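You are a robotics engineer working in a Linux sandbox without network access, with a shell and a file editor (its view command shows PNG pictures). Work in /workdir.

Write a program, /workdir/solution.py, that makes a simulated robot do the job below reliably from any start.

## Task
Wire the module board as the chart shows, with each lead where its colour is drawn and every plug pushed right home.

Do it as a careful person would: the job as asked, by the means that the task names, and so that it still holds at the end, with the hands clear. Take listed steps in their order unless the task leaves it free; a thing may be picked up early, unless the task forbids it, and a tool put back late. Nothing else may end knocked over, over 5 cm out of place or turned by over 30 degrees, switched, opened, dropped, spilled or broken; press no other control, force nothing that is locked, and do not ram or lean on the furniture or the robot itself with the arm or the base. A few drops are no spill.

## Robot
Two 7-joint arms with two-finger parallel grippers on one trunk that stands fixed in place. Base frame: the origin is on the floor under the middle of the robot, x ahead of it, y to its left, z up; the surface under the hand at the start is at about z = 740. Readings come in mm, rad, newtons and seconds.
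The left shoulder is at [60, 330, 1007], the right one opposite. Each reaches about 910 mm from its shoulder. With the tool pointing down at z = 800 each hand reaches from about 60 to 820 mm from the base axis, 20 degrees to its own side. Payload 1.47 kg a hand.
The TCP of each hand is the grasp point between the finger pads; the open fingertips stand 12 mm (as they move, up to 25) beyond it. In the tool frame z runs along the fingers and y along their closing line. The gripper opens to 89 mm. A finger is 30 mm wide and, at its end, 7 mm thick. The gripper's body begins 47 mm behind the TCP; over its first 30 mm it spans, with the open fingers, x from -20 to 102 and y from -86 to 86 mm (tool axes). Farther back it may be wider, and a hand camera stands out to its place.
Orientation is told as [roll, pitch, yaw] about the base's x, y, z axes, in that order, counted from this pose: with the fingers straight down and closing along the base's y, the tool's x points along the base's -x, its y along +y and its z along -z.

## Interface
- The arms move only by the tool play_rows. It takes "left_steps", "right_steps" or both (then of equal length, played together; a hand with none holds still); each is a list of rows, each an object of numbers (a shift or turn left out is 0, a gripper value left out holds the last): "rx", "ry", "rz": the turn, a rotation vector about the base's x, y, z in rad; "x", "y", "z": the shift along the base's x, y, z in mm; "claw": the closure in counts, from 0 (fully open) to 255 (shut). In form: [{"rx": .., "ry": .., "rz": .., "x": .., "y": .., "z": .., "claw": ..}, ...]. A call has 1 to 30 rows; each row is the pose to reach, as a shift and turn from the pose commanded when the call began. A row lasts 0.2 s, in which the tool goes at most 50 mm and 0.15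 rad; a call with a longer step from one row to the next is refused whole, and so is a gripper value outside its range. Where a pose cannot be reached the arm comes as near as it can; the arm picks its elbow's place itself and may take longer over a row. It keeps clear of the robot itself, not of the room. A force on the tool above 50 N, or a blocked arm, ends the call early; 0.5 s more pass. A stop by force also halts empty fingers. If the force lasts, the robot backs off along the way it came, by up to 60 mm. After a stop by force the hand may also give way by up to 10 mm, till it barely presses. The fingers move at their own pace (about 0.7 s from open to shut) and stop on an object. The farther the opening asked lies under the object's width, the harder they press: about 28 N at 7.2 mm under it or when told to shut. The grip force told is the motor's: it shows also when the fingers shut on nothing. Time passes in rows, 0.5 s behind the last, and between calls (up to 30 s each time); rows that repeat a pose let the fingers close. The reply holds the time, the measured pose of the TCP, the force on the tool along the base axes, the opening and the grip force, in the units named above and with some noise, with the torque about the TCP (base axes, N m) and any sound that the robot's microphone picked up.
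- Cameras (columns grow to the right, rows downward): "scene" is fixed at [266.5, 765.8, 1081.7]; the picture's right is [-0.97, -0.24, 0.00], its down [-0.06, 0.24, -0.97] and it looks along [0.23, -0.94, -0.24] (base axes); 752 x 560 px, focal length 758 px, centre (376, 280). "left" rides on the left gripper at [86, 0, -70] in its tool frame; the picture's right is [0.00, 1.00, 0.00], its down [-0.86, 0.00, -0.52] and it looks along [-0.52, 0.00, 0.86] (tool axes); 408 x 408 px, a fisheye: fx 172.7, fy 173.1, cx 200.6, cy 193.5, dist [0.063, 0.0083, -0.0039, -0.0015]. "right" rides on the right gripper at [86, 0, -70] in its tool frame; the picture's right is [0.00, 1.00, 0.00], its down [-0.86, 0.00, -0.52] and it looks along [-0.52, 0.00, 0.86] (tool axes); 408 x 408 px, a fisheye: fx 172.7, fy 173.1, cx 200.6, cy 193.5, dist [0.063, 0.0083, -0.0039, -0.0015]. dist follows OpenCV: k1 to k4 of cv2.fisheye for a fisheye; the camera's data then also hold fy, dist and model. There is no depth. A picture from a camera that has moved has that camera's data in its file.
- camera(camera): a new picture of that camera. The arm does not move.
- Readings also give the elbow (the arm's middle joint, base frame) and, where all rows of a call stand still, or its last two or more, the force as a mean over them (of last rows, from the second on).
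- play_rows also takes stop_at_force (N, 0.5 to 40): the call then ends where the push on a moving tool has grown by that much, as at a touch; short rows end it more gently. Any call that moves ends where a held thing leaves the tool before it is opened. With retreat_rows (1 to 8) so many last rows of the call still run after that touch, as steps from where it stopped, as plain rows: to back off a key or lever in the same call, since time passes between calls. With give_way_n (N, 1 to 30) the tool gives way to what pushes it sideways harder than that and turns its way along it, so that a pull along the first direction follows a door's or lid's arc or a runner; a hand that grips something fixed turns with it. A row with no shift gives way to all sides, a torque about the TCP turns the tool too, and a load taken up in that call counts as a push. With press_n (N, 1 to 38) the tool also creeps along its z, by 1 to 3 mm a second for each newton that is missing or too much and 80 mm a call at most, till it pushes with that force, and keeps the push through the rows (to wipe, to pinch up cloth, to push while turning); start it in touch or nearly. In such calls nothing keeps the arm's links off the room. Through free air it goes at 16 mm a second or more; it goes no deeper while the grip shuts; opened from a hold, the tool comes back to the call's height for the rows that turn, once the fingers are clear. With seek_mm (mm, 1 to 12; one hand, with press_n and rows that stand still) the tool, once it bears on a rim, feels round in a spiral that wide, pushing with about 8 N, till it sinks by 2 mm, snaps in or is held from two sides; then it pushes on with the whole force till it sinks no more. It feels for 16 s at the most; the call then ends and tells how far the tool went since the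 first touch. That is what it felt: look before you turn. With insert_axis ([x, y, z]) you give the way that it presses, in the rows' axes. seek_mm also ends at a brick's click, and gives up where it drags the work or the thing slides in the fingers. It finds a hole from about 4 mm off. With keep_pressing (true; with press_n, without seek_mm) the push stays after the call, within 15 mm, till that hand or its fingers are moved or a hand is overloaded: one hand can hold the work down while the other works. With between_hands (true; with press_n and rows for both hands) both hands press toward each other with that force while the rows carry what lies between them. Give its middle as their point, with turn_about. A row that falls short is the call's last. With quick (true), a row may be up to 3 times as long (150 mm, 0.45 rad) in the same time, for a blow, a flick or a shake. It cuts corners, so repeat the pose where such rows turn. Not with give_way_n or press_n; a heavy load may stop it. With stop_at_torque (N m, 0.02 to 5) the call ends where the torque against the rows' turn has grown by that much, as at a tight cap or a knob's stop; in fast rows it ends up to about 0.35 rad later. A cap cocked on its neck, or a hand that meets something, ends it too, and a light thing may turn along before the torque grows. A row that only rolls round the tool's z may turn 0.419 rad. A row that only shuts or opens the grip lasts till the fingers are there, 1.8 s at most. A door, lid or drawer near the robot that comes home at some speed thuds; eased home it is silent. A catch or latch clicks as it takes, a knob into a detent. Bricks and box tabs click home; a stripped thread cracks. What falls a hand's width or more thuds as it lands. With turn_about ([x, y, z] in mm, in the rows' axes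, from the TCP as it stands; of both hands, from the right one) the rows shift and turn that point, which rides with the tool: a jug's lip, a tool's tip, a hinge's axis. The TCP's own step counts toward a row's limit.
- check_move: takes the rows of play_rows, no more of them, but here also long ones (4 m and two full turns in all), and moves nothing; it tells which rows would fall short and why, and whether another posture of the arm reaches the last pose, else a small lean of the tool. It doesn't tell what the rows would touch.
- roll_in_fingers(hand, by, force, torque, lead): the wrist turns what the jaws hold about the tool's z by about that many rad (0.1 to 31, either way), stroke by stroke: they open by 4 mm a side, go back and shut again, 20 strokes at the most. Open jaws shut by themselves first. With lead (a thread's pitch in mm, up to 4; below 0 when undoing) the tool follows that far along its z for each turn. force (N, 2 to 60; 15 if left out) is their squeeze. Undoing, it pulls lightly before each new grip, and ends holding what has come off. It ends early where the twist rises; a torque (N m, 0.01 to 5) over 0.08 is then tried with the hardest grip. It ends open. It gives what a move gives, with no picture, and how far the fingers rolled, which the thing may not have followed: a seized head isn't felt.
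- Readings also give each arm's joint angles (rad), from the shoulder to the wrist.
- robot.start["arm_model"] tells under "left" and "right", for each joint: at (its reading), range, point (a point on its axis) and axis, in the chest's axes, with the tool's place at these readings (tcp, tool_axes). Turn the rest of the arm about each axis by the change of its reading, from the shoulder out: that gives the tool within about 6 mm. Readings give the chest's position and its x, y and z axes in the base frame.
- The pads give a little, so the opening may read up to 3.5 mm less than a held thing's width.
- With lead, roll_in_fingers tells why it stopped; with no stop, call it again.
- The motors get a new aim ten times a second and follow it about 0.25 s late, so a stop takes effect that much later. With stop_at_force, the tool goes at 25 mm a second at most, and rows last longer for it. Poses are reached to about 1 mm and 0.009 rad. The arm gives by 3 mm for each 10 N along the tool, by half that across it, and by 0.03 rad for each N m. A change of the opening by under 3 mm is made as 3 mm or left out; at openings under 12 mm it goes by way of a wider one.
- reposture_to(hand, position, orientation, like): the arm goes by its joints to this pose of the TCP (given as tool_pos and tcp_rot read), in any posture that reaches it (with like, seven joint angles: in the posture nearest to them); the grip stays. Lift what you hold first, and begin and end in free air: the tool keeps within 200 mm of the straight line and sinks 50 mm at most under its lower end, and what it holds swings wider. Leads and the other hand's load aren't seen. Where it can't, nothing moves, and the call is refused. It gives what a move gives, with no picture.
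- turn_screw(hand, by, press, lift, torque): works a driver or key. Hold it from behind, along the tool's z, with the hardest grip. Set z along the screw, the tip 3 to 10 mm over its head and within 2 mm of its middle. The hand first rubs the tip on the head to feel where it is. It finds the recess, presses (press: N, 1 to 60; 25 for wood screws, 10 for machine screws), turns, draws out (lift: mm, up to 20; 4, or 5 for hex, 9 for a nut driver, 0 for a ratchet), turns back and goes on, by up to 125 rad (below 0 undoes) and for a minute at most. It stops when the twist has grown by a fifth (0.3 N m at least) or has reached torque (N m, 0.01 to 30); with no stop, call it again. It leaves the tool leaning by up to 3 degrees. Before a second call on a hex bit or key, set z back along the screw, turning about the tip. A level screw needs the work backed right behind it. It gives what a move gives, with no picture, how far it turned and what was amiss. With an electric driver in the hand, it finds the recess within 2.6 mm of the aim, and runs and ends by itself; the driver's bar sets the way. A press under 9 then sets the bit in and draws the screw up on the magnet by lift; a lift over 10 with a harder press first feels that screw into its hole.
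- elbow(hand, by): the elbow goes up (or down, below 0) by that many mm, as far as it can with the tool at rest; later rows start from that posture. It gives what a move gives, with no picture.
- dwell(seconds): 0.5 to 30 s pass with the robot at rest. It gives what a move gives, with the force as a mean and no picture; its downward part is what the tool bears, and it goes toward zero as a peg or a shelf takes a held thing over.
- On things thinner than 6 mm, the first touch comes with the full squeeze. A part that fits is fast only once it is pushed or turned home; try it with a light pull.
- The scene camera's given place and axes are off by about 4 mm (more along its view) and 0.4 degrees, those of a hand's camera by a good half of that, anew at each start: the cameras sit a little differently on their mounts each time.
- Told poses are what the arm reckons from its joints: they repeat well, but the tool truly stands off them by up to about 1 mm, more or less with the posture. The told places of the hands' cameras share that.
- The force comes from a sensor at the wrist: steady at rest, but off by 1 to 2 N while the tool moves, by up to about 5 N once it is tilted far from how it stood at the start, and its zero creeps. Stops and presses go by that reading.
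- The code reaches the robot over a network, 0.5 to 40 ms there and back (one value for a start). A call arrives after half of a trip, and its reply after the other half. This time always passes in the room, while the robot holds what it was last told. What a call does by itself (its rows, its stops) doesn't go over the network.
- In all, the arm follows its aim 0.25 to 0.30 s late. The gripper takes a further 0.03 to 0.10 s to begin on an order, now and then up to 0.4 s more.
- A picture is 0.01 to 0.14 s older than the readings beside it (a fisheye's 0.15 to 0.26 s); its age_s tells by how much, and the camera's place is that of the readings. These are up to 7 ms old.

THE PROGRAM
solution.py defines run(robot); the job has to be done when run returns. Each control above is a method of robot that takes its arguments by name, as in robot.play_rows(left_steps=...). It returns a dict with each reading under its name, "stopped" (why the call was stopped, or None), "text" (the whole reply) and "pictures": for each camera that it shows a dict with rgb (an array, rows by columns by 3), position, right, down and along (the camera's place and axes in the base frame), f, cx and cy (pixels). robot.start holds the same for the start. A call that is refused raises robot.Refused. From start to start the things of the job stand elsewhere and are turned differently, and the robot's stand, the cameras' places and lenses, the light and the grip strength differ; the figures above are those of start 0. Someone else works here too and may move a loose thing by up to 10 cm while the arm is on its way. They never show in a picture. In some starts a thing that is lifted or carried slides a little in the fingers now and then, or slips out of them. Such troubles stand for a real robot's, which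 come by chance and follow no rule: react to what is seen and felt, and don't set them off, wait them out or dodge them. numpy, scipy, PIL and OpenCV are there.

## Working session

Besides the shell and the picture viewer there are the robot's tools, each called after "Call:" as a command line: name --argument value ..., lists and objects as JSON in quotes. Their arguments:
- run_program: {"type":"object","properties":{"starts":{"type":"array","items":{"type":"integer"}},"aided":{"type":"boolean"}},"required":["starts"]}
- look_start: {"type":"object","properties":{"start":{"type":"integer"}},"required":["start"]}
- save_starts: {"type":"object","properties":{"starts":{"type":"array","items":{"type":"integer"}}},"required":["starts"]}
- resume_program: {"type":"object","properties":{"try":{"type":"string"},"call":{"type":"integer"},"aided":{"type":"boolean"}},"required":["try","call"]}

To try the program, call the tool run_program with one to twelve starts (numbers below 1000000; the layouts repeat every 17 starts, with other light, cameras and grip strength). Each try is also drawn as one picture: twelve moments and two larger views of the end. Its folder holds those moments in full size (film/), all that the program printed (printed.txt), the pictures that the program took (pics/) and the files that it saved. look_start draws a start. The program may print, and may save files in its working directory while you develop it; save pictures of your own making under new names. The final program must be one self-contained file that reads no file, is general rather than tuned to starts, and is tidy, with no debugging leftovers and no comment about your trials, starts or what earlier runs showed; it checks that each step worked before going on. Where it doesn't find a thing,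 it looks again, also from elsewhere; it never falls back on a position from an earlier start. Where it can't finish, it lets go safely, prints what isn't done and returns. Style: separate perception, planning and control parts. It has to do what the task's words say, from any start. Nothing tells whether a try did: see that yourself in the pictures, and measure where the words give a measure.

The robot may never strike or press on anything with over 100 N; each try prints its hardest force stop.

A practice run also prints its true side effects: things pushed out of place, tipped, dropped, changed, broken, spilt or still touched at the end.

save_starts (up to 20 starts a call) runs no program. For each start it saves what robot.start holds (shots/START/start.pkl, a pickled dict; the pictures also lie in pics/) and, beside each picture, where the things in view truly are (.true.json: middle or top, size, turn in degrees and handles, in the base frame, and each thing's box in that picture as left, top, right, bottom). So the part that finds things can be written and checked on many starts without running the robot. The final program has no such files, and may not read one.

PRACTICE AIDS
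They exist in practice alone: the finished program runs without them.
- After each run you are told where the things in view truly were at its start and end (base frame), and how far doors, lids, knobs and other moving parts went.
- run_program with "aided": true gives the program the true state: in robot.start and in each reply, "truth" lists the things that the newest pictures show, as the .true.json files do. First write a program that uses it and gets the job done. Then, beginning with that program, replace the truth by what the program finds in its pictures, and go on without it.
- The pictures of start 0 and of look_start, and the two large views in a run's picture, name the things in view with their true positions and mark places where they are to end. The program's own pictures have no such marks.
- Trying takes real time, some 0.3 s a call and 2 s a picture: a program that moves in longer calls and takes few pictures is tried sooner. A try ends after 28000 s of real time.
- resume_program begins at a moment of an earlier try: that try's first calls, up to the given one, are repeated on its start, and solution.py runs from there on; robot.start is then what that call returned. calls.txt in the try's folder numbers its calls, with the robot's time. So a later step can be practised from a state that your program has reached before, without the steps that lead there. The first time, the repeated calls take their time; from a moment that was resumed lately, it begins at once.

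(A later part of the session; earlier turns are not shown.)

```bash
cd /workdir && cat src/p3.py
```

```text
# ======================================================================================
# Planning
# ======================================================================================

OPEN, NARROW, ASTRIDE = 30.0, 22.0, 9.5
HELD_GAP, END_WIDTH = 2 * BODY_HALF, 6.0
NOSE_LENGTH = TIP - FRONT
LIFT, HOVER = 45.0, 110.0
# Over the sockets: where a lead held by one plug dangles free, and where it just touches the bench.
DANGLING, TOUCHING = 270.0, 220.0
TIGHTEST_ELBOW = 2.92

# Ways of gripping with what they cost: the hand's lean over the cord in degrees, and how much
# deeper than the bench would allow the fingers reach at which opening.
LEANS = {30: 0.0, 22: 0.5, 36: 0.9, 14: 1.5}
STEEPER_LEANS = {**LEANS, 44: 1.5}
MOVING_LEANS = {10: 0.0, 30: 0.3, -10: 0.3, -30: 0.6, -50: 1.0}
REACHES = ((5, OPEN, 0.0), (2.5, OPEN, 0.4), (0, OPEN, 0.8), (5, NARROW, 1.2), (0, NARROW, 2.0))

# What the arms keep off, in the board's frame: the board, the chart and the bench's flanks.
KEEP_OFF = (MODULES, BASE_PLATE, RAISED_PARTS,
            np.array([[-330.0, -2000, -800], [2000, 2000, BENCH]]),
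            np.array([[115.0, -450, BENCH], [2000, 450, 260]]),
            np.array([[-330.0, 440, BENCH], [2000, 2000, 40]]),
            np.array([[-2000.0, -2000, -800], [2000, -585, 2000]]))


class Arm:
    """One arm's kinematics."""

    def __init__(self, start, side):
        model = start["arm_model"][side]
        chest = make_pose(start["chest position"], np.array(start["chest axes"]).T)
        self.side, self.sign = side, SIDES[side]
        self.rest = np.array(model["at"])
        self.low, self.high = np.array(model["range"]).T
        self.high[3] = min(self.high[3], TIGHTEST_ELBOW)
        self.refused = []
        self.pivots = carried(chest, model["point"])
        self.axes = unit(np.array(model["axis"]) @ chest[:3, :3].T)
        tool_axes = Rotation.from_matrix(np.array(model["tool_axes"]).T).as_matrix()
        self.tool = chest @ make_pose(model["tcp"], tool_axes)

    def forward(self, joints):
        """The tool's pose and the joints' pivots and axes in a posture."""
        turn, shift = np.eye(3), np.zeros(3)
        pivots, axes = np.empty((2, 7, 3))
        for i, angle in enumerate(joints - self.rest):
            pivots[i], axes[i] = turn @ self.pivots[i] + shift, turn @ self.axes[i]
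            turn = turn @ rotation(angle * self.axes[i])
            shift = pivots[i] - turn @ self.pivots[i]
        return make_pose(shift, turn) @ self.tool, pivots, axes

    def cramp(self, joints, margin):
        """By how much each joint is nearer to its limits than the margin."""
        return joints - np.clip(joints, self.low + margin, self.high - margin)

    def solve(self, tool, seed):
        """A posture near the seed that reaches a pose with the elbow up and in, or None."""
        joints = np.array(seed, float)
        for _ in range(30):
            reached, pivots, axes = self.forward(joints)
            miss = np.r_[tool[:3, 3] - reached[:3, 3],
                         200 * cv2.Rodrigues(tool[:3, :3] @ reached[:3, :3].T)[0].ravel()]
            cramp = self.cramp(joints, 0.35)
            outboard = max(0, self.sign * (pivots[3, 1] - pivots[0, 1]) - 20)
            elbow = self.sign * np.cross(axes, pivots[3] - pivots)[:, 1] * (np.arange(7) < 3)
            rows = np.vstack([np.cross(axes, reached[:3, 3] - pivots).T, 200 * axes.T,
                              0.05 * elbow * (outboard > 0), 2.5 * np.eye(7)[2],
                              np.diag(12.0 * (cramp != 0)), 1.5 * np.eye(7)])
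            wanted = np.r_[miss, -0.05 * outboard, -2.5 * joints[2], -12 * cramp, 1.5 * (seed - joints)]
            step = np.linalg.solve(rows.T @ rows + 4 * np.eye(7), rows.T @ wanted)
            size = np.abs(step).max()
            if size < 0.02:
                reachable = (np.linalg.norm(miss) < 6 and not self.cramp(joints, 0.1).any()
                             and all(np.abs(joints - other).max() > 0.2 for other in self.refused))
                return joints + step if reachable else None
            joints = joints + step * min(1, 0.4 / size)
        return None

    def postures(self, tool):
        """The elbow-up postures that reach a pose, one for each way round of the wrist."""
        wrist = carried(tool, [0, 0, -250]) - self.pivots[0]
        base = -self.sign * np.arctan2(wrist[1], wrist[0])
        found = []
        for twist in (0.0, -2.0, 2.0):
            seed = np.array([base, 0.3, 0, 2.0, twist, 0.5, 0])
            reached, _, axes = self.forward(seed)
            roll = rotation_vector(tool[:3, :3] @ reached[:3, :3].T) @ axes[6]
            for roll in [roll] + [roll - 2 * np.pi * np.sign(roll)] * int(abs(roll) > 2.3):
                joints = self.solve(tool, np.r_[seed[:6], np.clip(roll, -2.7, 2.7)])
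                if joints is not None and all(np.abs(joints - other).max() > 1 for other in found):
                    found.append(joints)
        return found

    def balls(self, joints):
        """Middles and radii of balls that enclose the arm from its elbow to the hand."""
        tool, pivots, _ = self.forward(joints)
        forearm = np.linspace(pivots[3], pivots[4], 6)
        wrist = carried(tool, [[0, 0, -250], [0, 0, -205], [0, 0, -160]])
        return np.vstack([forearm, wrist]), np.array([65, 65, 60, 55, 55, 55, 55, 48, 45.0])


@lru_cache(maxsize=None)
def hand_points(gap):
    return np.vstack(hand_parts(gap))


def plug_clearance(points, plugs, cord=0.0):
    """How far the nearest of these points is from the nearest of these plugs with so much cord."""
    body = np.array([[REAR, -BODY_HALF, -BODY_HALF], [FRONT, BODY_HALF, BODY_HALF]])
    shaft = np.array([[TAIL - cord, -NOSE_RADIUS, -NOSE_RADIUS], [TIP, NOSE_RADIUS, NOSE_RADIUS]])
    nearest = 100.0
    for plug in plugs:
        local = within(plug.pose, points)
        local = local[np.abs(local).max(axis=1) < 70]
        if len(local):
            nearest = min(nearest, box_distance(local, body).min(), box_distance(local, shaft).min())
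    return nearest


@dataclass
class Bench:
    """What is known of the work: the board, the wiring asked for and where the plugs are."""
    board: np.ndarray
    wiring: tuple = ()
    seated: dict = field(default_factory=dict)
    loose: list = field(default_factory=list)
    failed_grasps: list = field(default_factory=list)

    def socket(self, number):
        return carried(self.board, SOCKETS[number])

    def sockets_of(self, colour):
        return [number for number, wanted in enumerate(self.wiring) if wanted == colour]

    def open_sockets(self, colour):
        return [number for number in self.sockets_of(colour) if number not in self.seated]

    def other_end(self, plug):
        """Where the other plug of this plug's lead is, or None."""
        return next((other for other in [*self.seated.values(), *self.loose]
                     if other.colour == plug.colour and other is not plug), None)

    def anchored(self, plug):
        """Whether the other plug of this plug's lead is in a socket."""
        return self.other_end(plug) in self.seated.values()

    def home(self, number, facing):
        """The pose of a plug that is home in a socket, turned this far from facing the robot."""
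        heading = heading_of(self.board) + facing + np.pi
        return aimed(self.socket(number) + FRONT * UP, heading, np.pi / 2)

    def clearance(self, points, besides=None):
        """How far points are from all that is fixed, but for one plug."""
        local = within(self.board, points)
        standing = [plug for plug in self.seated.values() if plug is not besides]
        return min(plug_clearance(points, standing),
                   *(box_distance(local, box).min() for box in KEEP_OFF))

    def loose_clearance(self, points, besides=None):
        return plug_clearance(points, [plug for plug in self.loose if plug is not besides], cord=12)


def arm_clearance(bench, arm, joints, obstacles):
    """How far an arm's links are from the bench and from other balls."""
    middles, radii = arm.balls(joints)
    apart = distance(middles[:, None], obstacles[0]) - radii[:, None] - obstacles[1]
    local = within(bench.board, middles)
    return min(apart.min() - 60, *((box_distance(local, box) - radii).min() for box in KEEP_OFF))


def viewpoint(board, x, y, height, heading, lean, camera_turn):
    """A tool pose over the bench; with a camera turn of 180 degrees the camera is on top."""
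    axes = rotation([0, 0, heading * DEG]) @ rotation([0, -lean * DEG, 0]) @ FINGERS_DOWN
    return board @ make_pose([x, y, BENCH + height], axes @ rotation([0, 0, camera_turn * DEG]))


def overhang(bench, tool):
    """How far the hand has to come toward the robot to be out from among the seated leads' cords."""
    hand = within(bench.board, carried(tool, hand_points(OPEN)))
    return (hand[hand[:, 2] < 140, 0] + 35).max(initial=0) if bench.seated else 0.0


def plan_transit(bench, arm, start, goal, obstacles):
    """Postures that lead the empty hand from one posture to another over everything."""
    cords = np.array([[-70.0, -250, BENCH], [60, 250, 110 if bench.seated else 0]])

    def room(joints):
        hand = carried(arm.forward(joints)[0], hand_points(OPEN)[::3])
        return np.array([bench.clearance(hand), box_distance(within(bench.board, hand), cords).min(),
                         arm_clearance(bench, arm, joints, obstacles)])

    def clear(a, b):
        length = np.abs(b - a).max()
        slack = [8, 30, 8] if length < 0.5 else 5
        needed = np.minimum([40, 15, 15], np.minimum(room(a), room(b)) - slack)
        between = np.linspace(a, b, int(length / 0.12) + 3)[1:-1]
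        return all((room(joints) > needed).all() for joints in between)

    def raised(joints, height):
        tries = (arm.solve(shifted(arm.forward(joints)[0], [slope * height, 0, height]), joints)
                 for slope in (-0.3, 0.4))
        return next((posture for posture in tries if posture is not None), None)

    for up, down in ((0, 0), (60, 0), (0, 60), (60, 60), (130, 60), (60, 130), (130, 130), (200, 200)):
        path = [start] + [raised(joints, height) for joints, height in ((start, up), (goal, down))
                          if height] + [goal]
        if all(joints is not None for joints in path) and all(map(clear, path, path[1:])):
            return path[1:]
    return None


def grip_pose(lean, depth=0.0, advance=0.0, flipped=False):
    """The tool's pose in a plug's frame: leaning back over the cord, clear of the plug's front."""
    axes = rotation([0, -lean * DEG, 0]) @ FINGERS_DOWN
    ends = np.array([[x, 0, FINGER_END] for x in (-FINGER_HALF_WIDTH, FINGER_HALF_WIDTH)]) @ axes.T
    position = [FRONT - 3 - 0.3 * depth + advance - ends[:, 0].max(), 0,
                2 - BODY_HALF - depth - ends[:, 2].min()]
    return make_pose(position, axes @ rotation([0, 0, np.pi * flipped]))


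@dataclass(eq=False)
class Grasp:
    """A way to take a plug; frame is the plug's pose as the closing jaws will leave it."""
    plug: Plug
    frame: np.ndarray
    grip: np.ndarray
    opening: float
    cost: float = 0.0
    width: float = HELD_GAP

    @property
    def way_out(self):
        return UP if self.width == END_WIDTH else unit(self.frame[:3, 2] + 0.5 * UP)

    def tool(self, standoff=0.0):
        return shifted(self.frame @ self.grip, standoff * self.way_out)


@dataclass(eq=False)
class Job:
    """One plug's way into a socket, or to a better place on the bench if socket is None."""
    grasp: Grasp
    side: str
    socket: int
    goal: np.ndarray
    turn: float
    cost: float
    route: list = None

    @property
    def plug(self):
        return self.grasp.plug


def grasp_cost(bench, grasp, wedging=1.0):
    """How tight or unpromising a grasp is, or None if the hand would hit something."""
    tool = grasp.tool()
    hand = carried(tool, hand_points(grasp.opening))
    if bench.clearance(hand, grasp.plug) < 1.5:
        return None
    swept = np.vstack([hand + standoff * grasp.way_out for standoff in (3, 20, 40)])
    fixed, loose = bench.clearance(swept, grasp.plug), bench.loose_clearance(swept, grasp.plug)
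    if fixed < 2.5 or loose < -wedging:
        return None
    repeats = sum(distance(tool[:3, 3], failed[:3, 3]) < 20 and np.trace(tool[:3, :3].T @ failed[:3, :3]) > 2.9
                  for failed in bench.failed_grasps)
    return max(0, 4.5 - fixed) + max(0, 4 - loose) + 2.5 * repeats


def find_grasps(bench, plug, leans, rolled=False, awkward=False):
    """The clear grasps of a plug; awkward ones are nearer the nose or have the camera forward."""
    level = aimed(plug.middle, heading_of(plug.pose), pitch_of(plug.pose))
    frames = [level @ aimed([0, 0, 0], 0, 0, roll * DEG) for roll in np.arange(0, 360 if rolled else 1, 22.5)]
    frames = [frame for frame in frames if abs(frame[2, 1]) < 0.4 and frame[2, 2] > -0.2]
    variants = ((0, False), (7, False), (0, True), (7, True)) if awkward else ((0, False),)
    grasps = []
    for frame, lean, (advance, flipped) in itertools.product(frames, leans, variants):
        options = []
        for depth, opening, cost in REACHES:
            grasp = Grasp(plug, frame, grip_pose(lean, depth, advance, flipped), opening)
            tightness = grasp_cost(bench, grasp)
            if tightness is not None:
                grasp.cost = (cost + tightness + leans[lean] + 3 * abs(frame[2, 1])
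                              + 0.4 * advance + 1.5 * flipped)
                options.append(grasp)
                if tightness == 0:
                    break
        grasps += sorted(options, key=lambda option: option.cost)[:1]
    return sorted(grasps, key=lambda grasp: grasp.cost)[:60]


def clean(grasps):
    """Those grasps that promise an exact enough hold for plugging in."""
    return [grasp for grasp in grasps if grasp.cost < 4]


def end_grasps(bench, plug):
    """The upright grasps of a plug's nose or boot, for which a finger may wedge a neighbour aside."""
    frame = aimed(plug.middle, heading_of(plug.pose), pitch_of(plug.pose))
    aside = FINGER_HALF_WIDTH + 1.5 + BODY_HALF * abs(frame[2, 0])
    grasps = []
    for shoulder, flipped, offset in itertools.product((FRONT, REAR - 4), (False, True), (-3.5, 0, 3.5)):
        level = aimed(carried(frame, [shoulder, 0, 0]), heading_of(frame))
        down = min(9, within(bench.board, level[:3, 3])[2] - BENCH - 2)
        tool = level @ make_pose([np.sign(shoulder) * aside, offset, FINGER_END - down],
                                 FINGERS_DOWN @ rotation([0, 0, np.pi * flipped]))
        grasp = Grasp(plug, frame, np.linalg.inv(frame) @ tool, 17, width=END_WIDTH)
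        tightness = grasp_cost(bench, grasp, wedging=3.0)
        if tightness is not None:
            grasps.append(replace(grasp, cost=2.5 + tightness + 0.4 * abs(offset) + 0.5 * flipped))
    return grasps


def jobs_toward(bench, grasp, socket, goal, cost):
    """The jobs that take a grasped plug to a goal, with either hand and either way round."""
    def tail_heading(frame):
        return np.arctan2(frame[0, 1], -frame[1, 1])

    tail, other = wrap(tail_heading(grasp.frame)), bench.other_end(grasp.plug)
    if other is not None:
        toward = other.middle - grasp.plug.middle
        bearing = np.arctan2(toward[1], toward[0])
        tail = bearing + wrap(tail - bearing)
    easy = tail_heading(goal) - tail
    for turn, twisting in ((easy, 0), (easy - 2 * np.pi * np.sign(easy), 4 * bench.anchored(grasp.plug))):
        if abs(turn) < 235 * DEG:
            for side, sign in SIDES.items():
                reaching = max(0, -sign * (goal[1, 3] + grasp.frame[1, 3]) / 2) / 150
                yield Job(grasp, side, socket, goal, turn,
                          grasp.cost + cost + twisting + abs(turn) / 2 + reaching)


def landing_place(bench, colour, socket, goal):
    """The cost and the y, in the board's frame, of letting down a lead's free end clear of the others."""
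    own, mate = (SOCKETS[n, 1] for n in sorted(bench.sockets_of(colour), key=lambda n: n != socket))
    others = np.array([within(bench.board, plug.middle)[1] for plug in bench.loose if plug.colour != colour])
    offsets = np.arange(-100, 101, 20)
    resting = own + 0.75 * offsets - 65 * goal[:3, 2] @ bench.board[:3, 1]
    costs = (2.5 * np.exp(-((resting[:, None] - others) / 45) ** 2).sum(axis=1)
             + np.abs(offsets - 70 * np.sign(mate - own)) / 150 + np.exp(-((resting - own) / 45) ** 2)
             + np.maximum(0, np.abs(resting) - 240) / 30)
    return costs.min(), own + offsets[costs.argmin()]


def insertion_jobs(bench, plug, grasps, sockets):
    """The ways to take a plug to one of these sockets."""
    for socket, facing in itertools.product(sockets, (0, 15, -15, 30, -30)):
        goal = bench.home(socket, facing * DEG)
        cost = abs(facing * DEG) + abs(goal[1, 3] - plug.middle[1]) / 200 + 2 * (bench.other_end(plug) is None)
        if not bench.anchored(plug):
            cost += landing_place(bench, plug.colour, socket, goal)[0]
        for grasp in grasps:
            hand = carried(goal @ grasp.grip, hand_points(OPEN))
            room = min(bench.clearance(hand + 9 * UP, plug) - 1, bench.loose_clearance(hand, plug) + 3)
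            if room >= 2.5:
                yield from jobs_toward(bench, grasp, socket, goal, cost + max(0, 8 - room) / 2)


def open_places(bench, plug):
    """Poses on the open bench in which a plug could be taken for plugging in, each with its cost."""
    here, anchored = within(bench.board, plug.middle), bench.anchored(plug)
    for x, y in itertools.product((-125, -165) if anchored else (-200,),
                                  np.clip(here[1], -180, 180) + np.array([0, -60, 60])):
        place = carried(bench.board, [x, y, BENCH + BODY_HALF])
        span = distance(place, bench.other_end(plug).middle) / CORD_LENGTH if anchored else 0
        for heading in (180, 135, -135, 0) if span < 0.75 else ():
            pose = aimed(place, heading_of(bench.board) + heading * DEG)
            tightness = grasp_cost(bench, Grasp(plug, shifted(pose, 8 * bench.board[:3, 0]), grip_pose(22), OPEN))
            if tightness is not None and tightness < 3.5:
                crowding = max(0, 45 - bench.loose_clearance(place[None], plug)) / 8
                yield pose, crowding + abs(y - here[1]) / 100 + 5 * max(0, span - 0.6)


def clearing_jobs(bench, plug, grasps):
    """The ways to lay a plug down on the open bench."""
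    for pose, cost in open_places(bench, plug):
        goal = shifted(pose, 5 * UP)
        for grasp in sorted(grasps, key=lambda grasp: grasp.cost)[:12]:
            if bench.clearance(carried(goal @ grasp.grip, hand_points(OPEN)), plug) > 1:
                yield from jobs_toward(bench, grasp, None, goal, cost)


def socket_grasps(plug):
    """The grasps of a plug that stands in a socket, with room to press it further."""
    return [Grasp(plug, plug.pose, grip_pose(lean, 5, -5), NARROW + 4, cost) for lean, cost in LEANS.items()]


def gauge_pose(plug):
    """The tool's pose with the fingertips astride a standing plug's boot, on its rear shoulder."""
    axes = grip_pose(30)[:3, :3]
    return plug.pose @ make_pose([REAR, 0, -1] - axes @ [-FINGER_HALF_WIDTH, 0, FINGER_END], axes)


def sweep_poses(bench, start, goal, places, sense=0.0):
    """Poses at these places in the board's frame that turn evenly from start to goal, in this sense."""
    turn = rotation_vector(goal[:3, :3] @ start[:3, :3].T)
    if abs(sense) > np.pi / 2 and turn[2] * sense < 0:
        turn -= 2 * np.pi * unit(turn)
    return [make_pose(carried(bench.board, place), rotation(turn * k / len(places)) @ start[:3, :3])
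            for k, place in enumerate(places, 1)]


def dangling_poses(bench, job, first, last):
    """A lead's first plug is carried so high that the other one dangles, and lands clear of the board."""
    x = max(-245, 385 - bench.board[0, 3])
    y = landing_place(bench, job.plug.colour, job.socket, job.goal)[1]
    over = [np.clip(first[0], x, -150), first[1], DANGLING]
    slanted = job.goal @ aimed([0, 0, 0], 0, -60 * DEG)
    rising = [*np.linspace(first, over, 4)[1:], *np.linspace(over, [x, y, DANGLING], 3)[1:]]
    landing = np.linspace([x, y, TOUCHING], last, 4)
    return (sweep_poses(bench, job.grasp.frame, slanted, rising, job.turn)
            + sweep_poses(bench, slanted, slanted, landing[:1])
            + sweep_poses(bench, slanted, job.goal, landing[1:]))


def carry_poses(bench, job):
    """The plug's poses from just lifted to just over its goal; it is turned away from the board."""
    start, goal = job.grasp.frame, job.goal
    lifted = shifted(start, LIFT * (UP if job.plug in bench.seated.values() else job.grasp.way_out))
    drawn = shifted(lifted, -min(overhang(bench, lifted @ job.grasp.grip), 110) * bench.board[:3, 0])
    first, last = within(bench.board, [drawn[:3, 3], goal[:3, 3]])
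    before, over = np.array([-55, last[1], 62]), shifted(goal, (NOSE_LENGTH + 16) * UP)
    if job.socket is not None and not bench.anchored(job.plug):
        return [lifted, drawn, *dangling_poses(bench, job, first, before), over]
    turned = np.array([-120 if job.socket is not None else last[0], (first[1] + last[1]) / 2, max(first[2], 45)])
    shares = np.linspace(0, 1.5, max(4, int(abs(job.turn) / 0.7) + 2))[1:, None].clip(0, 1)
    poses = [lifted, drawn, *sweep_poses(bench, start, goal, first + shares * (turned - first), job.turn)]
    if job.socket is None:
        return [*poses, shifted(goal, 25 * UP)]
    return [*poses, *sweep_poses(bench, goal, goal, [before]), over]


def follow(bench, arm, tools, joints, obstacles):
    """The postures that lead through these poses, each with its strain, or None."""
    steps = []
    for tool in tools:
        before, joints = joints, arm.solve(tool, joints)
        if joints is None or np.abs(joints - before).max() > 1.3:
            return None
        room = arm_clearance(bench, arm, joints, obstacles)
        if room < 5:
            return None
        steps.append((joints, 8 * np.sum(arm.cramp(joints, 0.6) ** 2) + max(0, 40 - room) / 15
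                      + 1.2 * joints[2] ** 2 + np.abs(joints - before).max() ** 2))
    return steps


def rehearse(bench, arm, job, obstacles):
    """The job with its route (tool poses and postures from grasp to goal) and full cost, or None."""
    tools = [pose @ job.grasp.grip for pose in [job.grasp.frame, *carry_poses(bench, job), job.goal]]
    if min(bench.clearance(carried(tool, hand_points(HELD_GAP)), job.plug) for tool in tools[1:-1]) < 6:
        return None
    rehearsed = []
    for joints in arm.postures(tools[-1]):
        steps = follow(bench, arm, tools[::-1], joints, obstacles)
        hovering = steps and follow(bench, arm, [job.grasp.tool(HOVER)], steps[-2][0], obstacles)
        if hovering:
            postures, strain = zip(*steps[::-1])
            cost = job.cost + np.mean(strain) + (strain[0] + strain[-1] + hovering[0][1]) / 2
            rehearsed.append(replace(job, route=list(zip(tools, postures)), cost=cost))
    return min(rehearsed, key=lambda job: job.cost, default=None)


def cheapest(bench, arms, jobs):
    """The cheapest of these jobs that passes its rehearsal, or None."""
    best = None
    for count, job in enumerate(sorted(jobs, key=lambda job: job.cost)[:400]):
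        if best is not None and (job.cost > best.cost - 0.8 or count > 100):
            break
        job = rehearse(bench, arms[job.side], job, park_balls(arms[OTHER_SIDE[job.side]]))
        if job is not None and (best is None or job.cost < best.cost):
            best = job
    return best


def nearer_first(point):
    return sorted(SIDES, key=lambda side: -SIDES[side] * point[1])


def park_pose(side):
    return viewpoint(np.eye(4), 400, SIDES[side] * 340, 1100 - BENCH, 0, 20, 180)


@lru_cache(maxsize=None)
def park_balls(arm):
    return arm.balls(arm.postures(park_pose(arm.side))[0])
```

```bash
cd /workdir && cat src/p4.py; cat src/dbg.py
```

```text
# ======================================================================================
# Control
# ======================================================================================

TOUCHING_FORCE, TAMPING_FORCE, SEEKING_FORCE = 4.0, 9.0, 12.0
# The steps of a push or pull: the force, and how many degrees the plug is rocked ahead and aside.
LOAD_STEPS = ((10, 0, 0), (14, 0, 0), (17, 0, 0), (19, 0, 0), (20, 0.5, 0), (20, 2, 0), (20, 4, 0),
              (20, -2, 0), (20, 1, 2), (20, 1, -2), (24, 0, 0), (26, 2, 0), (26, 4, 0), (26, -3, 0))


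def floats(values):
    return [float(value) for value in values]


def as_row(move):
    return dict(zip(("x", "y", "z", "rx", "ry", "rz"), floats(move)))


def closure(gap):
    return int(np.clip(255 * (1 - gap / 89), 0, 255))


def move_between(start, goal):
    return np.r_[goal[:3, 3] - start[:3, 3], rotation_vector(goal[:3, :3] @ start[:3, :3].T)]


class Rig:
    """The robot's moves and readings in terms of poses."""

    def __init__(self, robot):
        self.robot = robot
        self.state = robot.start
        self.arms = {side: Arm(robot.start, side) for side in SIDES}
        self.snapped = self.popped = False
        self.idle_force = {}

    def listen(self, reply):
        """Note whether a reply tells of a plug snapping in or popping out, and hand it on."""
        heard = " ".join(line for line in reply["text"].splitlines() if line.startswith("heard"))
        self.snapped |= "snap" in heard
        self.popped |= "pop" in heard
        return reply

    def tool(self, side):
        axes = Rotation.from_euler("xyz", self.state[side + "_tcp_rot"]).as_matrix() @ FINGERS_DOWN
        return make_pose(self.state[side + "_tool_pos"], axes)

    def joints(self, side):
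        return np.array(self.state[side + "_joint angles"])

    def gap(self, side):
        return self.state[side + "_finger_gap"]

    def force(self, side):
        return np.array(self.state.get(side + "_mean force", self.state[side + "_wrist_force"]))

    def tare(self, side):
        self.idle_force[side] = self.force(side)

    def load(self, side):
        """The force on the tool since it was tared."""
        return self.force(side) - self.idle_force[side]

    def balls(self, side):
        """Balls that enclose an arm and its hand as they stand."""
        middles, radii = self.arms[side].balls(self.joints(side))
        hand = carried(self.tool(side), [[0, 0, -100], [0, 0, -30], [90, 0, -80]])
        return np.vstack([middles, hand]), np.r_[radii, 60, 65, 25]

    def holds(self, side, width=HELD_GAP):
        """Whether the jaws hold a part of a plug that is at least this wide."""
        return width - 2.5 < self.gap(side) < HELD_GAP * np.sqrt(2) + 1

    def outline(self):
        """The robot's hands and forearms as convex sets of points."""
        ball = unit([p for p in itertools.product((-1, 0, 1), repeat=3) if any(p)])
        parts = []
        for side, arm in self.arms.items():
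            parts += [carried(self.tool(side), part) for part in hand_parts(round(self.gap(side)))]
            balls = [middle + radius * ball for middle, radius in zip(*arm.balls(self.joints(side)))]
            parts += [np.vstack(pair) for pair in zip(balls, balls[1:])]
        return parts

    def rest(self):
        self.state = self.listen(self.robot.dwell(seconds=0.5))

    def picture(self, camera):
        """A picture of the robot at rest, and the robot's outline at that time."""
        if camera in SIDES:
            self.rest()
        reply = self.listen(self.robot.camera(camera=camera))
        note_picture(self, camera, reply)  #DBG
        return View(camera, reply["pictures"][camera], self.outline())

    def play(self, side, rows, **options):
        """Play rows on one hand; tells whether they ran to their end."""
        self.state = self.listen(self.robot.play_rows(**{side + "_steps": rows}, **options))
        note_move(self, side, "rows%d" % len(rows), options)  #DBG
        return not self.state["stopped"]

    def slide(self, side, goal, step=25.0, **options):
        """Move the tool straight to a pose; tells whether it got there."""
        move = move_between(self.tool(side), goal)
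        count = int(min(28, max(np.linalg.norm(move[:3]) / step, np.linalg.norm(move[3:]) / 0.1))) + 1
        rows = [as_row(move * k / count) for k in range(1, count + 1)]
        return self.play(side, rows, **options) and distance(self.tool(side)[:3, 3], goal[:3, 3]) < 5

    def set_gap(self, side, gap):
        self.play(side, [{"claw": closure(gap)}] * 2)

    def spread(self, side, by=30):
        """Open the fingers wider while they bear on something, which rolls that aside."""
        gaps = self.gap(side) + np.linspace(3, by, 10)
        self.play(side, [{"claw": closure(gap)} for gap in gaps], press_n=4)

    def nudge(self, side, shift, turn=np.zeros(3)):
        """Change the tool's aim a little and rest there, so that the force reads as a mean."""
        return self.play(side, [as_row(np.r_[shift, turn])] * 3)

    def seek(self, side, radius=6):
        """Feel for the hole below the held plug; tells whether the nose sank in."""
        self.snapped = False
        return not self.play(side, [{}] * 7, press_n=SEEKING_FORCE, insert_axis=[0, 0, -1], seek_mm=radius)

    def sweep(self, side, radius=9.0):
        """Draw the held plug's nose lightly round the spot below it, which brushes cords aside."""
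        start = self.tool(side)
        self.nudge(side, [radius, 0, 0])
        self.play(side, [as_row([radius * (np.cos(angle) - 1), radius * np.sin(angle), 0])
                         for angle in np.linspace(-1, 3 * np.pi, 28).clip(0)], press_n=4, insert_axis=[0, 0, -1])
        self.nudge(side, 4 * UP)
        self.slide(side, shifted(start, (self.tool(side) - start)[2, 3] * UP), step=4)

    def rake(self, side, reach):
        """Draw the held plug's nose from behind the spot below it to far before it, and any cord along."""
        start = shifted(self.tool(side), 6 * UP)
        ahead = unit(start[:3, 2] * [1, 1, 0])
        self.slide(side, shifted(start, 22 * ahead), stop_at_force=6)
        self.slide(side, shifted(self.tool(side), -26 * UP), step=3, stop_at_force=3)
        self.nudge(side, 0.5 * UP)
        self.slide(side, shifted(self.tool(side), -(22 + reach) * ahead), step=5, stop_at_force=6)
        self.slide(side, shifted(self.tool(side), 28 * UP), stop_at_force=6)
        self.slide(side, shifted(start, 10 * UP), stop_at_force=6)

    def work(self, side, mouth, way, done, lean=0.0):
        """Push (way 1) or pull (way -1) the held plug in its socket; tells whether done() came true.

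        A plug passes the latch only when it stands straight, so the hand is kept from bending under
        the load, yields to side forces, and rocks a plug that sticks. It eases off at the end.
        """
        start, aim = self.tool(side), np.zeros(6)
        forward = unit(np.cross(UP, start[:3, 2]))
        for wanted, ahead, aside in LOAD_STEPS:
            tool, force = self.tool(side), self.load(side)
            if done() or np.hypot(*force[:2]) > 20 or not self.holds(side):
                break
            rocked = rotation((way * (lean + ahead) * forward + aside * np.cross(forward, UP)) * DEG)
            turn = rotation_vector(rocked @ start[:3, :3] @ tool[:3, :3].T)
            shift = (np.r_[np.clip(0.25 * force[:2], -1.5, 1.5), np.clip((force[2] - way * wanted) / 1.4, -4, 4)]
                     + np.cross(turn, tool[:3, 3] - mouth))
            if not self.nudge(side, shift, turn):
                return False
            aim += np.r_[shift, turn]
        succeeded = done()
        self.play(side, [as_row(share * (move_between(start, self.tool(side)) - aim))
                         for share in (0.3, 0.6, 0.9, 0.9, 0.9)])
        return succeeded

    def push(self, side, mouth, lean=0.0):
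        """Push the held plug into the socket at this mouth; tells whether it snapped in."""
        return self.work(side, mouth, 1, lambda: self.snapped, lean)

    def pull(self, side, mouth, rise):
        """Draw the held plug so far up out of the socket at this mouth; tells whether it came."""
        start, popped = self.tool(side), self.popped
        came = self.work(side, mouth, -1,
                         lambda: (self.tool(side) - start)[2, 3] > min(rise, 6))
        left = rise - (self.tool(side) - start)[2, 3]
        if came and left > 1:
            came = self.slide(side, shifted(self.tool(side), left * UP), step=5, stop_at_force=10)
        self.snapped, self.popped = False, popped
        return came and self.holds(side)

    def tamp(self, side, gauge, force):
        """Press on a standing plug's shoulder; gives how far above the gauge pose the hand stopped.

        It gives None if the fingertips stuck on the boot or a cord, or slid off the shoulder.
        """
        self.set_gap(side, min(max(self.gap(side), HELD_GAP) + 6, NARROW + 4))
        self.slide(side, shifted(gauge, 9 * UP), stop_at_force=6)
        self.set_gap(side, ASTRIDE)
        self.slide(side, shifted(gauge, -9 * UP), step=1.2, stop_at_force=force)
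        log("  TAMPED", round((self.tool(side) - gauge)[2, 3], 1), self.gap(side))  #DBG
        return (self.tool(side) - gauge)[2, 3] if abs(self.gap(side) - ASTRIDE) < 1.7 else None

    def is_caught(self, side):
        """Whether the held plug resists being moved to either side, as it does in a socket."""
        across, forces = self.tool(side)[:3, 1], []
        for shift in (4, -8, 4):
            self.nudge(side, shift * across)
            forces.append(self.force(side) @ across)
        return forces[1] - forces[0] > 4

    def swing(self, side, joints, tool=None, free=lambda: True, splits=3):
        """Go by the joints to a posture, in legs the robot accepts and while free(); tells whether it got there."""
        arm, start = self.arms[side], self.joints(side)
        tool = arm.forward(joints)[0] if tool is None else tool
        if np.all(np.abs(joints - start) < [0.9, 0.9, 0.9, 0.9, 1.7, 1.2, 2.6]):
            angles = Rotation.from_matrix(tool[:3, :3] @ FINGERS_DOWN).as_euler("xyz")
            try:
                self.state = self.listen(self.robot.reposture_to(
                    hand=side, position=floats(tool[:3, 3]), orientation=floats(angles),
                    like=floats(joints)))
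                note_move(self, side, "swing", joints.round(2))  #DBG
                return not self.state["stopped"] and free()
            except self.robot.Refused:
                log("  refused", side, joints.round(2), traceback.format_exc()[-160:].strip())  #DBG
                splits -= 1
                if splits < 0:
                    log("REFUSED", joints.round(1))  #DBG
                    arm.refused.append(joints)
                    return False
        return (self.swing(side, (start + joints) / 2, None, free, splits)
                and self.swing(side, joints, tool, free, splits))


# ---------------- debugging (stripped from the final program) ----------------
import pickle, time, traceback
np.set_printoptions(precision=2, suppress=True, linewidth=250)
_LOG = []
_G = dict(n=0, calls=0, truth={}, t0=time.time())
def log(*a):
    if not _LOG: _LOG.append(open('log.txt', 'w'))
    _LOG[0].write(' '.join(str(x) for x in a).replace('array', '').replace('np.float64','') + '\n'); _LOG[0].flush()
def _truth(reply):
    T = reply.get('truth')
    if T is None: return None
    if isinstance(T, dict): T = T.get('things', T)
    return [t for t in T if t['name'].endswith('plug')]
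def note_move(rig, side, what, extra):
    r = rig.state
    lines = [l for l in r['text'].split('\n') if l and not l.startswith(('left_', 'right_', 'chest', 'time')) and 'joints allow' not in l and 'stops so far' not in l]
    log(f"   t={r['time']:.1f} {side[0]} {what}", np.array(r[side + '_tool_pos']), 'F', rig.force(side), 'gap', r[side + '_finger_gap'], 'q', rig.joints(side),
        'dq%.2f' % np.abs(rig.joints(side) - extra).max() if what == 'swing' else extra or '', 'el', np.array(r[side + '_elbow']).round(), '|'.join(lines)[:260])
def note_picture(rig, camera, reply):
    _G['n'] += 1
    p = dict(reply['pictures'][camera]); p['rgb'] = cv2.imencode('.png', np.asarray(p['rgb']))[1]
    T = _truth(reply)
    if T is not None: _G['truth'] = T
    st = {k: v for k, v in rig.state.items() if k not in ('pictures', 'truth', 'arm_model')}
    pickle.dump((camera, p, st, T), open('v%03d.pkl' % _G['n'], 'wb'))
    log('  PIC', _G['n'], camera)
def note_state(w):
    pickle.dump((w.bench.board, w.mounts, w.whites, {k: v for k, v in w.rig.robot.start.items() if k != 'pictures'}), open('state.pkl', 'wb'))
def note_plugs(tag, bench, plugs):
    for p in plugs:
        T = [t for t in _G['truth'] if t['name'] == p.colour + ' plug']
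        e = ''
        if T:
            q = min(T, key=lambda t: distance(t['centre'], p.middle)); e = 'err %s tilt %s' % ((p.middle - q['centre']).round(1), q.get('tilt'))
        log(tag, p.colour, within(bench.board, p.middle).round(), 'h%.0f p%.0f m%.2f' % (heading_of(p.pose) / DEG, pitch_of(p.pose) / DEG, p.match), e)
def note_job(w, j, tag):
    if w.rig.state['time'] > 2100: raise Unfinished('debug time limit')
    g = j.grasp.grip; lean = np.arctan2(g[0, 2], -g[2, 2]) / DEG; ends = carried(g, [[x, 0, FINGER_END] for x in (-15, 15)])
    log(tag, 't=%.0f' % w.rig.state['time'], j.plug.colour, within(w.bench.board, j.plug.middle).round(), 'h%.0f p%.0f' % (heading_of(j.plug.pose) / DEG, pitch_of(j.plug.pose) / DEG), j.side[0],
        'lean%.0f d%.0f a%.0f%s r%.0f o%.0f' % (lean, -5 - ends[:, 2].min(), ends[:, 0].max() - 10, ' FLIP' if g[1, 1] < 0 else '', np.arcsin(j.grasp.frame[2, 1]) / DEG, j.grasp.opening), '->', j.socket,
        'f%.0f' % (np.arctan2(j.goal[0, 1], -j.goal[1, 1]) / DEG), '' if j.socket is not None else within(w.bench.board, j.goal[:3, 3]).round(), 'turn%.0f' % (j.turn / DEG), 'c%.1f' % j.cost)
def note_hold(w, j, pose, match):
    tool = w.rig.tool(j.side); want = tool @ np.linalg.inv(j.grasp.grip)
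    d = np.linalg.inv(want) @ pose
    out = ['HOLD' if match else '  HOLD2', 'gap', w.rig.gap(j.side), 'est', d[:3, 3].round(1), (rotation_vector(d[:3, :3])[1:] / DEG).round(), 'm%.2f' % match]
    T = [t for t in _G['truth'] if t['name'] == j.plug.colour + ' plug']
    if T:
        q = min(T, key=lambda t: distance(t['centre'], want[:3, 3]))
        out += ['true', within(want, q['centre']).round(1), 'tilt', q.get('tilt')]
    log(*out)
    pickle.dump((j.plug.colour, j.side, j.grasp.grip, j.socket, j.goal, [(p.colour, p.pose) for p in w.bench.seated.values()]), open('h%03d.pkl' % _G['n'], 'wb'))
_run = run
def run(robot):
    try:
        _run(robot)
    except Exception:
        log(traceback.format_exc()); print('CRASH', traceback.format_exc()[-300:])
    log('END real=%.0f' % (time.time() - _G['t0']))
```

```bash
cd /workdir && sed -n 1,330p src/p5.py
```

```text
# ======================================================================================
# The job
# ======================================================================================

# Viewpoints: x, y, height over the bench, heading, lean, and the camera's turn about the fingers.
# Those for the calibration are the left hand's, and are mirrored for the right one.
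CALIBRATION_SPOTS = ((-70, 130, 150, -10, 10, 0), (-110, 60, 170, -20, 15, 90),
                     (-190, 90, 220, -15, 52, 180), (-70, 130, 130, -25, 50, 180))
CHART_SPOTS = ((-150, -20, 190, -10, 55, 180), (-230, 40, 160, 0, 65, 180))
# Those for finding plugs are counted from the place of interest, the first from before the board.
SURVEY_SPOTS = ((-245, 0, 135, 0, 28, 180), (-130, 0, 170, 0, 35, 180), (-170, 130, 150, -30, 35, 180),
                (-170, -130, 150, 30, 35, 180), (-50, 0, 200, 0, 15, 180), (-260, 0, 200, 0, 0, 180))

CORD_PULL_LIMIT, SNAG_LIMIT = 8.0, 3.5
SEATING_TOLERANCE = 1.0
MOST_STEPS = 60


class Wiring:
    """Looks, plans and acts until the board is wired."""

    def __init__(self, robot):
        self.rig = Rig(robot)
        self.bench = None
        self.mounts, self.whites, self.rim_heights = {}, {}, {}
        self.views = []
        self.parked = set()
        self.side, self.focus = "right", 0.0
        self.setbacks, self.restarts, self.rechecks = Counter(), Counter(), Counter()
        self.unsure, self.proven = set(), set()

    # ---- Getting about ---------------------------------------------------------------

    def move_to(self, side, tool, joints=None):
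        """Take the empty hand to a pose; tells whether it got there."""
        rig, arm = self.rig, self.rig.arms[side]
        start, obstacles = rig.joints(side), rig.balls(OTHER_SIDE[side])
        goals = [joints]
        if joints is None:
            goals = [goal for goal in [arm.solve(tool, start), *arm.postures(tool)] if goal is not None
                     and arm_clearance(self.bench, arm, goal, obstacles) > 5]
            goals.sort(key=lambda goal: np.abs(goal - start).max() + 2 * goal[2] ** 2)
        self.parked.discard(side)
        for goal in goals:
            path = plan_transit(self.bench, arm, rig.joints(side), goal, obstacles)
            if path and all(rig.swing(side, posture, tool if posture is goal else None)
                            for posture in path):
                return True
        log("NO WAY", side, tool[:3, 3].round(), len(goals))  #DBG
        return False

    def park(self, side):
        if side not in self.parked and self.move_to(side, park_pose(side)):
            self.parked.add(side)

    def work_with(self, side):
        """Get the other arm out of this one's way."""
        self.side = side
        self.park(OTHER_SIDE[side])

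    def let_go(self, side):
        """Open the fingers and draw the hand back, by another way if a cord holds it."""
        rig, start = self.rig, self.rig.tool(side)
        back, across = -start[:3, 2], start[:3, 1]
        for gap, way in ((OPEN, back + 0.2 * UP), (ASTRIDE, back - 0.3 * UP), (NARROW, back + across),
                         (NARROW, back - across), (OPEN, back + 2 * UP)):
            rig.set_gap(side, gap)
            rig.slide(side, shifted(start, 90 * unit(way)), stop_at_force=SNAG_LIMIT)
            if not rig.state["stopped"]:
                break
            log("NO: SNAG", (rig.tool(side)[:3, 3] - start[:3, 3]).round())  #DBG
            self.unsure.update(self.bench.seated)
            rig.slide(side, shifted(start, 25 * back), stop_at_force=SNAG_LIMIT)

    def withdraw(self, side):
        """Draw the empty hand level out from among the cords."""
        tool = self.rig.tool(side)
        if way := overhang(self.bench, tool):
            self.rig.slide(side, shifted(tool, -way * self.bench.board[:3, 0]), stop_at_force=SNAG_LIMIT)

    # ---- Looking ---------------------------------------------------------------------

    def look(self, camera):
        view = self.rig.picture(camera)
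        view.remount(self.mounts.get(camera, np.zeros(6)))
        return view

    def look_from(self, sides, spot):
        """The view from a viewpoint, or from one turned aside, in a list that is empty if no hand gets there."""
        for side, swerve in itertools.product(sides, (0, -25, 25)):
            self.work_with(side)
            if self.move_to(side, viewpoint(self.bench.board, *np.add(spot, [0, 0, 0, swerve, 0, 0]))):
                return [self.look(side)]
        return []

    def sights(self, views, colour, besides=None):
        """The evidence of a colour in these views, but for the known plugs other than one."""
        known = [plug for plug in [*self.bench.seated.values(), *self.bench.loose]
                 if plug.colour == colour and plug is not besides]
        return [Sight(view, colour, self.whites[view.camera], self.bench.board).without(known)
                for view in views if view.camera in self.whites]

    def locate_board(self):
        """The views that show the board and its rough pose; the hands look about if need be."""
        views = [self.look(camera) for camera in (*SIDES, "scene")]
        board = find_board(views)
        for side, turn in itertools.product(SIDES, (0.6, -1.2)):
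            if board is None:
                tool, sign = self.rig.tool(side), SIDES[side]
                self.rig.slide(side, make_pose(tool[:3, 3] + [-15, 40 * sign, 25],
                                               rotation([0, -0.15, sign * turn]) @ tool[:3, :3]))
                views += [self.look(side), self.look("scene")]
                board = find_board(views)
        if board is None:
            raise Unfinished("the module board was not found")
        return views, board

    def feel_height(self, side):
        """Feel with the fingertips how high the sockets' rims are, as this arm reckons."""
        rig, board = self.rig, self.bench.board
        between = carried(board, SIDES[side] * SOCKETS[2:4].mean(axis=0))
        spot = viewpoint(board, 0, 0, 0, 0, 30, 180)
        fingers = carried(spot, hand_points(OPEN))
        spot = shifted(spot, between - fingers[fingers[:, 2] < fingers[:, 2].min() + 0.1].mean(axis=0))
        if not (self.move_to(side, shifted(spot, 50 * UP)) and rig.slide(side, shifted(spot, 9 * UP))):
            return
        rig.slide(side, shifted(spot, -8 * UP), step=2, stop_at_force=3)
        height = carried(rig.tool(side), hand_points(OPEN))[:, 2].min()
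        if rig.state["stopped"] and abs(height - between[2]) < 5:
            self.rim_heights[side] = height
        log("FELT", side, round(height, 2), side in self.rim_heights)  #DBG
        rig.slide(side, shifted(spot, 50 * UP))

    def calibrate_cameras(self, views):
        """Measure the board's pose and the cameras' mounts and colour casts."""
        for side, sign in SIDES.items():
            for spot in CALIBRATION_SPOTS:
                views += self.look_from([side], np.multiply(spot, [1, sign, 1, sign, 1, sign]))
            self.bench.board = calibrate(views, self.bench.board, 3)[0]
            self.feel_height(side)
        views.append(self.look("scene"))
        if self.rim_heights:
            self.bench.board[2, 3] = np.mean(list(self.rim_heights.values()))
        self.bench.board, self.mounts, useful = calibrate(views, self.bench.board, 0)
        if min(useful[side] for side in SIDES) < 2:
            raise Unfinished("the hand cameras could not be calibrated on the sockets")
        for camera in useful:
            self.whites[camera] = white_of([view for view in views if view.camera == camera],
                                           self.bench.board)
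        log("BOARD", self.bench.board[:3, 3].round(2), round(heading_of(self.bench.board) / DEG, 2), dict(useful))  #DBG
        note_state(self)  #DBG

    def read_wiring(self, views):
        """The sockets' colours on the chart, as the most views agree."""
        readings = Counter()
        for side, spot in [(None, None), *itertools.product(("right", "left"), CHART_SPOTS)]:
            if side is not None:
                views = self.look_from([side], spot)
            readings.update(read_chart(view, self.bench.board, self.whites[view.camera])
                            for view in views if view.camera in self.whites)
            del readings[None]
            log("CHART", list(readings.values()))  #DBG
            if readings and 2 * max(readings.values()) - sum(readings.values()) >= 2:
                break
        if not readings:
            raise Unfinished("the chart could not be read")
        return readings.most_common(1)[0][0]

    def get_bearings(self):
        for side in SIDES:
            self.rig.set_gap(side, OPEN)
        views, board = self.locate_board()
        self.bench = Bench(board)
        self.calibrate_cameras(views)
        self.bench.wiring = self.read_wiring(views)

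    def spot_plugs(self, views, colours):
        """Find the loose plugs of these colours anew."""
        bench = self.bench
        bench.loose = [plug for plug in bench.loose if plug.colour not in colours]
        for colour in colours:
            if count := len(bench.open_sockets(colour)):
                bench.loose += find_plugs(colour, self.sights(views, colour), bench.board, count)

    def survey(self, spots):
        """Look from these viewpoints, and find the loose plugs in all views that still hold."""
        for x, y, *posing in spots:
            spot = (x, np.clip(y + self.focus, -260, 260), *posing)
            self.views += self.look_from([self.side, OTHER_SIDE[self.side]], spot)
        self.views = [view for view in self.views if view.camera != "scene"] + [self.look("scene")]
        self.spot_plugs(self.views, COLOURS)
        note_plugs("SURVEY", self.bench, self.bench.loose)  #DBG

    # ---- Choosing --------------------------------------------------------------------

    def plan_for(self, plugs, clearing=False):
        """The best job for one of these loose plugs: into a socket, else out into the open."""
        bench, arms = self.bench, self.rig.arms
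        for leans, rolled in ((LEANS, False), (STEEPER_LEANS, True)):
            job = cheapest(bench, arms, [
                replace(job, cost=job.cost + 2 * self.setbacks[plug.colour]) for plug in plugs
                for job in insertion_jobs(bench, plug, clean(find_grasps(bench, plug, leans, rolled)),
                                          bench.open_sockets(plug.colour))])
            if job is not None:
                return job
        if not clearing:
            return None
        return cheapest(bench, arms, [job for plug in plugs for job in clearing_jobs(
            bench, plug, find_grasps(bench, plug, MOVING_LEANS, True, True) + end_grasps(bench, plug))])

    def choose(self):
        """The next job: a begun lead is finished first, or laid anew if that cannot be."""
        bench = self.bench
        if len(bench.seated) == len(SOCKETS):
            return None
        begun = [plug for plug in bench.seated.values()
                 if bench.open_sockets(plug.colour) and self.restarts[plug.colour] < 3][:1]
        colours = [plug.colour for plug in begun] or [c for c in COLOURS if self.restarts[c] < 3]
        if not begun or self.setbacks[colours[0]] < 5:
            for spots, choosy, clearing in ((SURVEY_SPOTS[:1], True, False), (SURVEY_SPOTS[1:2], True, True),
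                                            (SURVEY_SPOTS[2:], False, True)):
                self.survey(spots)
                job = self.plan_for([plug for plug in bench.loose if plug.colour in colours and not (
                    choosy and (plug.match < 0.72 or self.setbacks[plug.colour] >= 3))], clearing)
                if job is not None:
                    return job
        for plug in begun:
            self.restarts[plug.colour] += 1
            self.setbacks[plug.colour] = 0
            return cheapest(bench, self.rig.arms,
                            insertion_jobs(bench, plug, socket_grasps(plug), bench.sockets_of(plug.colour)))
        return None

    # ---- One plug --------------------------------------------------------------------

    def stand_off(self, job, standoff):
        self.work_with(job.side)
        tool = job.grasp.tool(standoff)
        joints = self.rig.arms[job.side].solve(tool, job.route[1][1])
        if joints is None or not self.move_to(job.side, tool, joints):
            self.rig.arms[job.side].refused.append(job.route[1][1])
            raise Setback("no way to the plug")

    def close_in(self, job):
        """Bring the hand over a loose plug, measuring it anew on the way; gives the job as it then is."""
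        plug, earlier, self.views = job.plug, self.views, []
        for standoff in (HOVER, LIFT):
            self.stand_off(job, standoff)
            self.views.append(self.look(job.side))
            sights = self.sights(self.views + earlier, plug.colour, plug)
            plug.pose = fit_either_way(plug.colour, sights, self.bench.board, plug.middle,
                                       heading_of(plug.pose), pitch_of(plug.pose)).pose
            plug.match = outline_match(sights[:len(self.views)], [plug.pose])
            note_plugs("CLOSE", self.bench, [plug])  #DBG
            if plug.match < 0.5:
                raise Setback("the plug is not where it was")
            if standoff == HOVER:
                self.spot_plugs(self.views + earlier, [c for c in COLOURS if c != plug.colour])
            job = self.replan(job)
        return job

    def alike(self, job, grasps):
        """The best job that has the same hand and socket as this one, with one of these grasps, or None."""
        jobs = insertion_jobs(self.bench, job.plug, clean(grasps), [] if job.socket is None else [job.socket])
        return cheapest(self.bench, self.rig.arms, [other for other in jobs if other.side == job.side])

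    def replan(self, job):
        """The job for a plug that has been measured anew, with the same hand if that can be."""
        job = self.alike(job, find_grasps(self.bench, job.plug, LEANS)) or self.plan_for([job.plug], True)
        if job is None:
            raise Setback("the plug is out of reach")
        note_job(self, job, "  REJOB")  #DBG
        return job

    def take(self, job):
        """Close the fingers on the job's plug."""
        rig, side, grasp = self.rig, job.side, job.grasp
        self.stand_off(job, LIFT)
        self.views = []
        if abs(rig.gap(side) - grasp.opening) > 2:
            rig.set_gap(side, grasp.opening)
        rig.slide(side, grasp.tool(24))
        rig.tare(side)
        rig.slide(side, grasp.tool(), step=5, stop_at_force=6)
        log("  AT", (rig.tool(side)[:3, 3] - grasp.tool()[:3, 3]).round(1))  #DBG
        if distance(rig.tool(side)[:3, 3], grasp.tool()[:3, 3]) < 4.5:
            rig.set_gap(side, 0)
            if rig.holds(side, grasp.width):
                return
            rig.set_gap(side, grasp.opening)
        elif job.plug in self.bench.loose:
            rig.spread(side)
        log("MISSED", (rig.tool(side)[:3, 3] - grasp.tool()[:3, 3]).round(1), rig.gap(side))  #DBG
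        self.bench.failed_grasps.append(grasp.tool())
        rig.slide(side, grasp.tool(LIFT), stop_at_force=SNAG_LIMIT)
        raise Setback("the plug is not between the fingers")

    def take_flat(self, job):
        """Take a loose plug, and again with the hand rolled if the jaws caught its edges; gives the job."""
        rig, tried = self.rig, []
        self.take(job)
        while rig.gap(job.side) > HELD_GAP + 2 and len(tried) < 2:
            tried.append(job.grasp.frame[:3, 1])
            rolled = self.alike(job, [grasp for grasp in find_grasps(self.bench, job.plug, LEANS, True)
                                      if all(0.3 < abs(across @ grasp.frame[:3, 1]) < 0.95 for across in tried)])
            log("NO: EDGES", rig.gap(job.side), rolled is not None)  #DBG
            if rolled is None:
                break
            rig.set_gap(job.side, max(job.grasp.opening, NARROW + 3))
            rig.slide(job.side, job.grasp.tool(LIFT), stop_at_force=SNAG_LIMIT)
            job = rolled
            self.take(job)
        return job

    def carry(self, job, route):
        """Carry the held plug through these poses; gives how many it passed without trouble."""
        rig, side = self.rig, job.side
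        for passed, (tool, joints) in enumerate(route):
            arrived = rig.swing(side, joints, tool, lambda: np.linalg.norm(rig.load(side)) < CORD_PULL_LIMIT)
            if not rig.holds(side, job.grasp.width):
                self.let_go(side)
                raise Setback("the plug slipped out of the fingers")
            if not arrived:
                self.unsure.update(self.bench.seated)
                return passed
        return len(route)

    def lay_down(self, side, tool):
```

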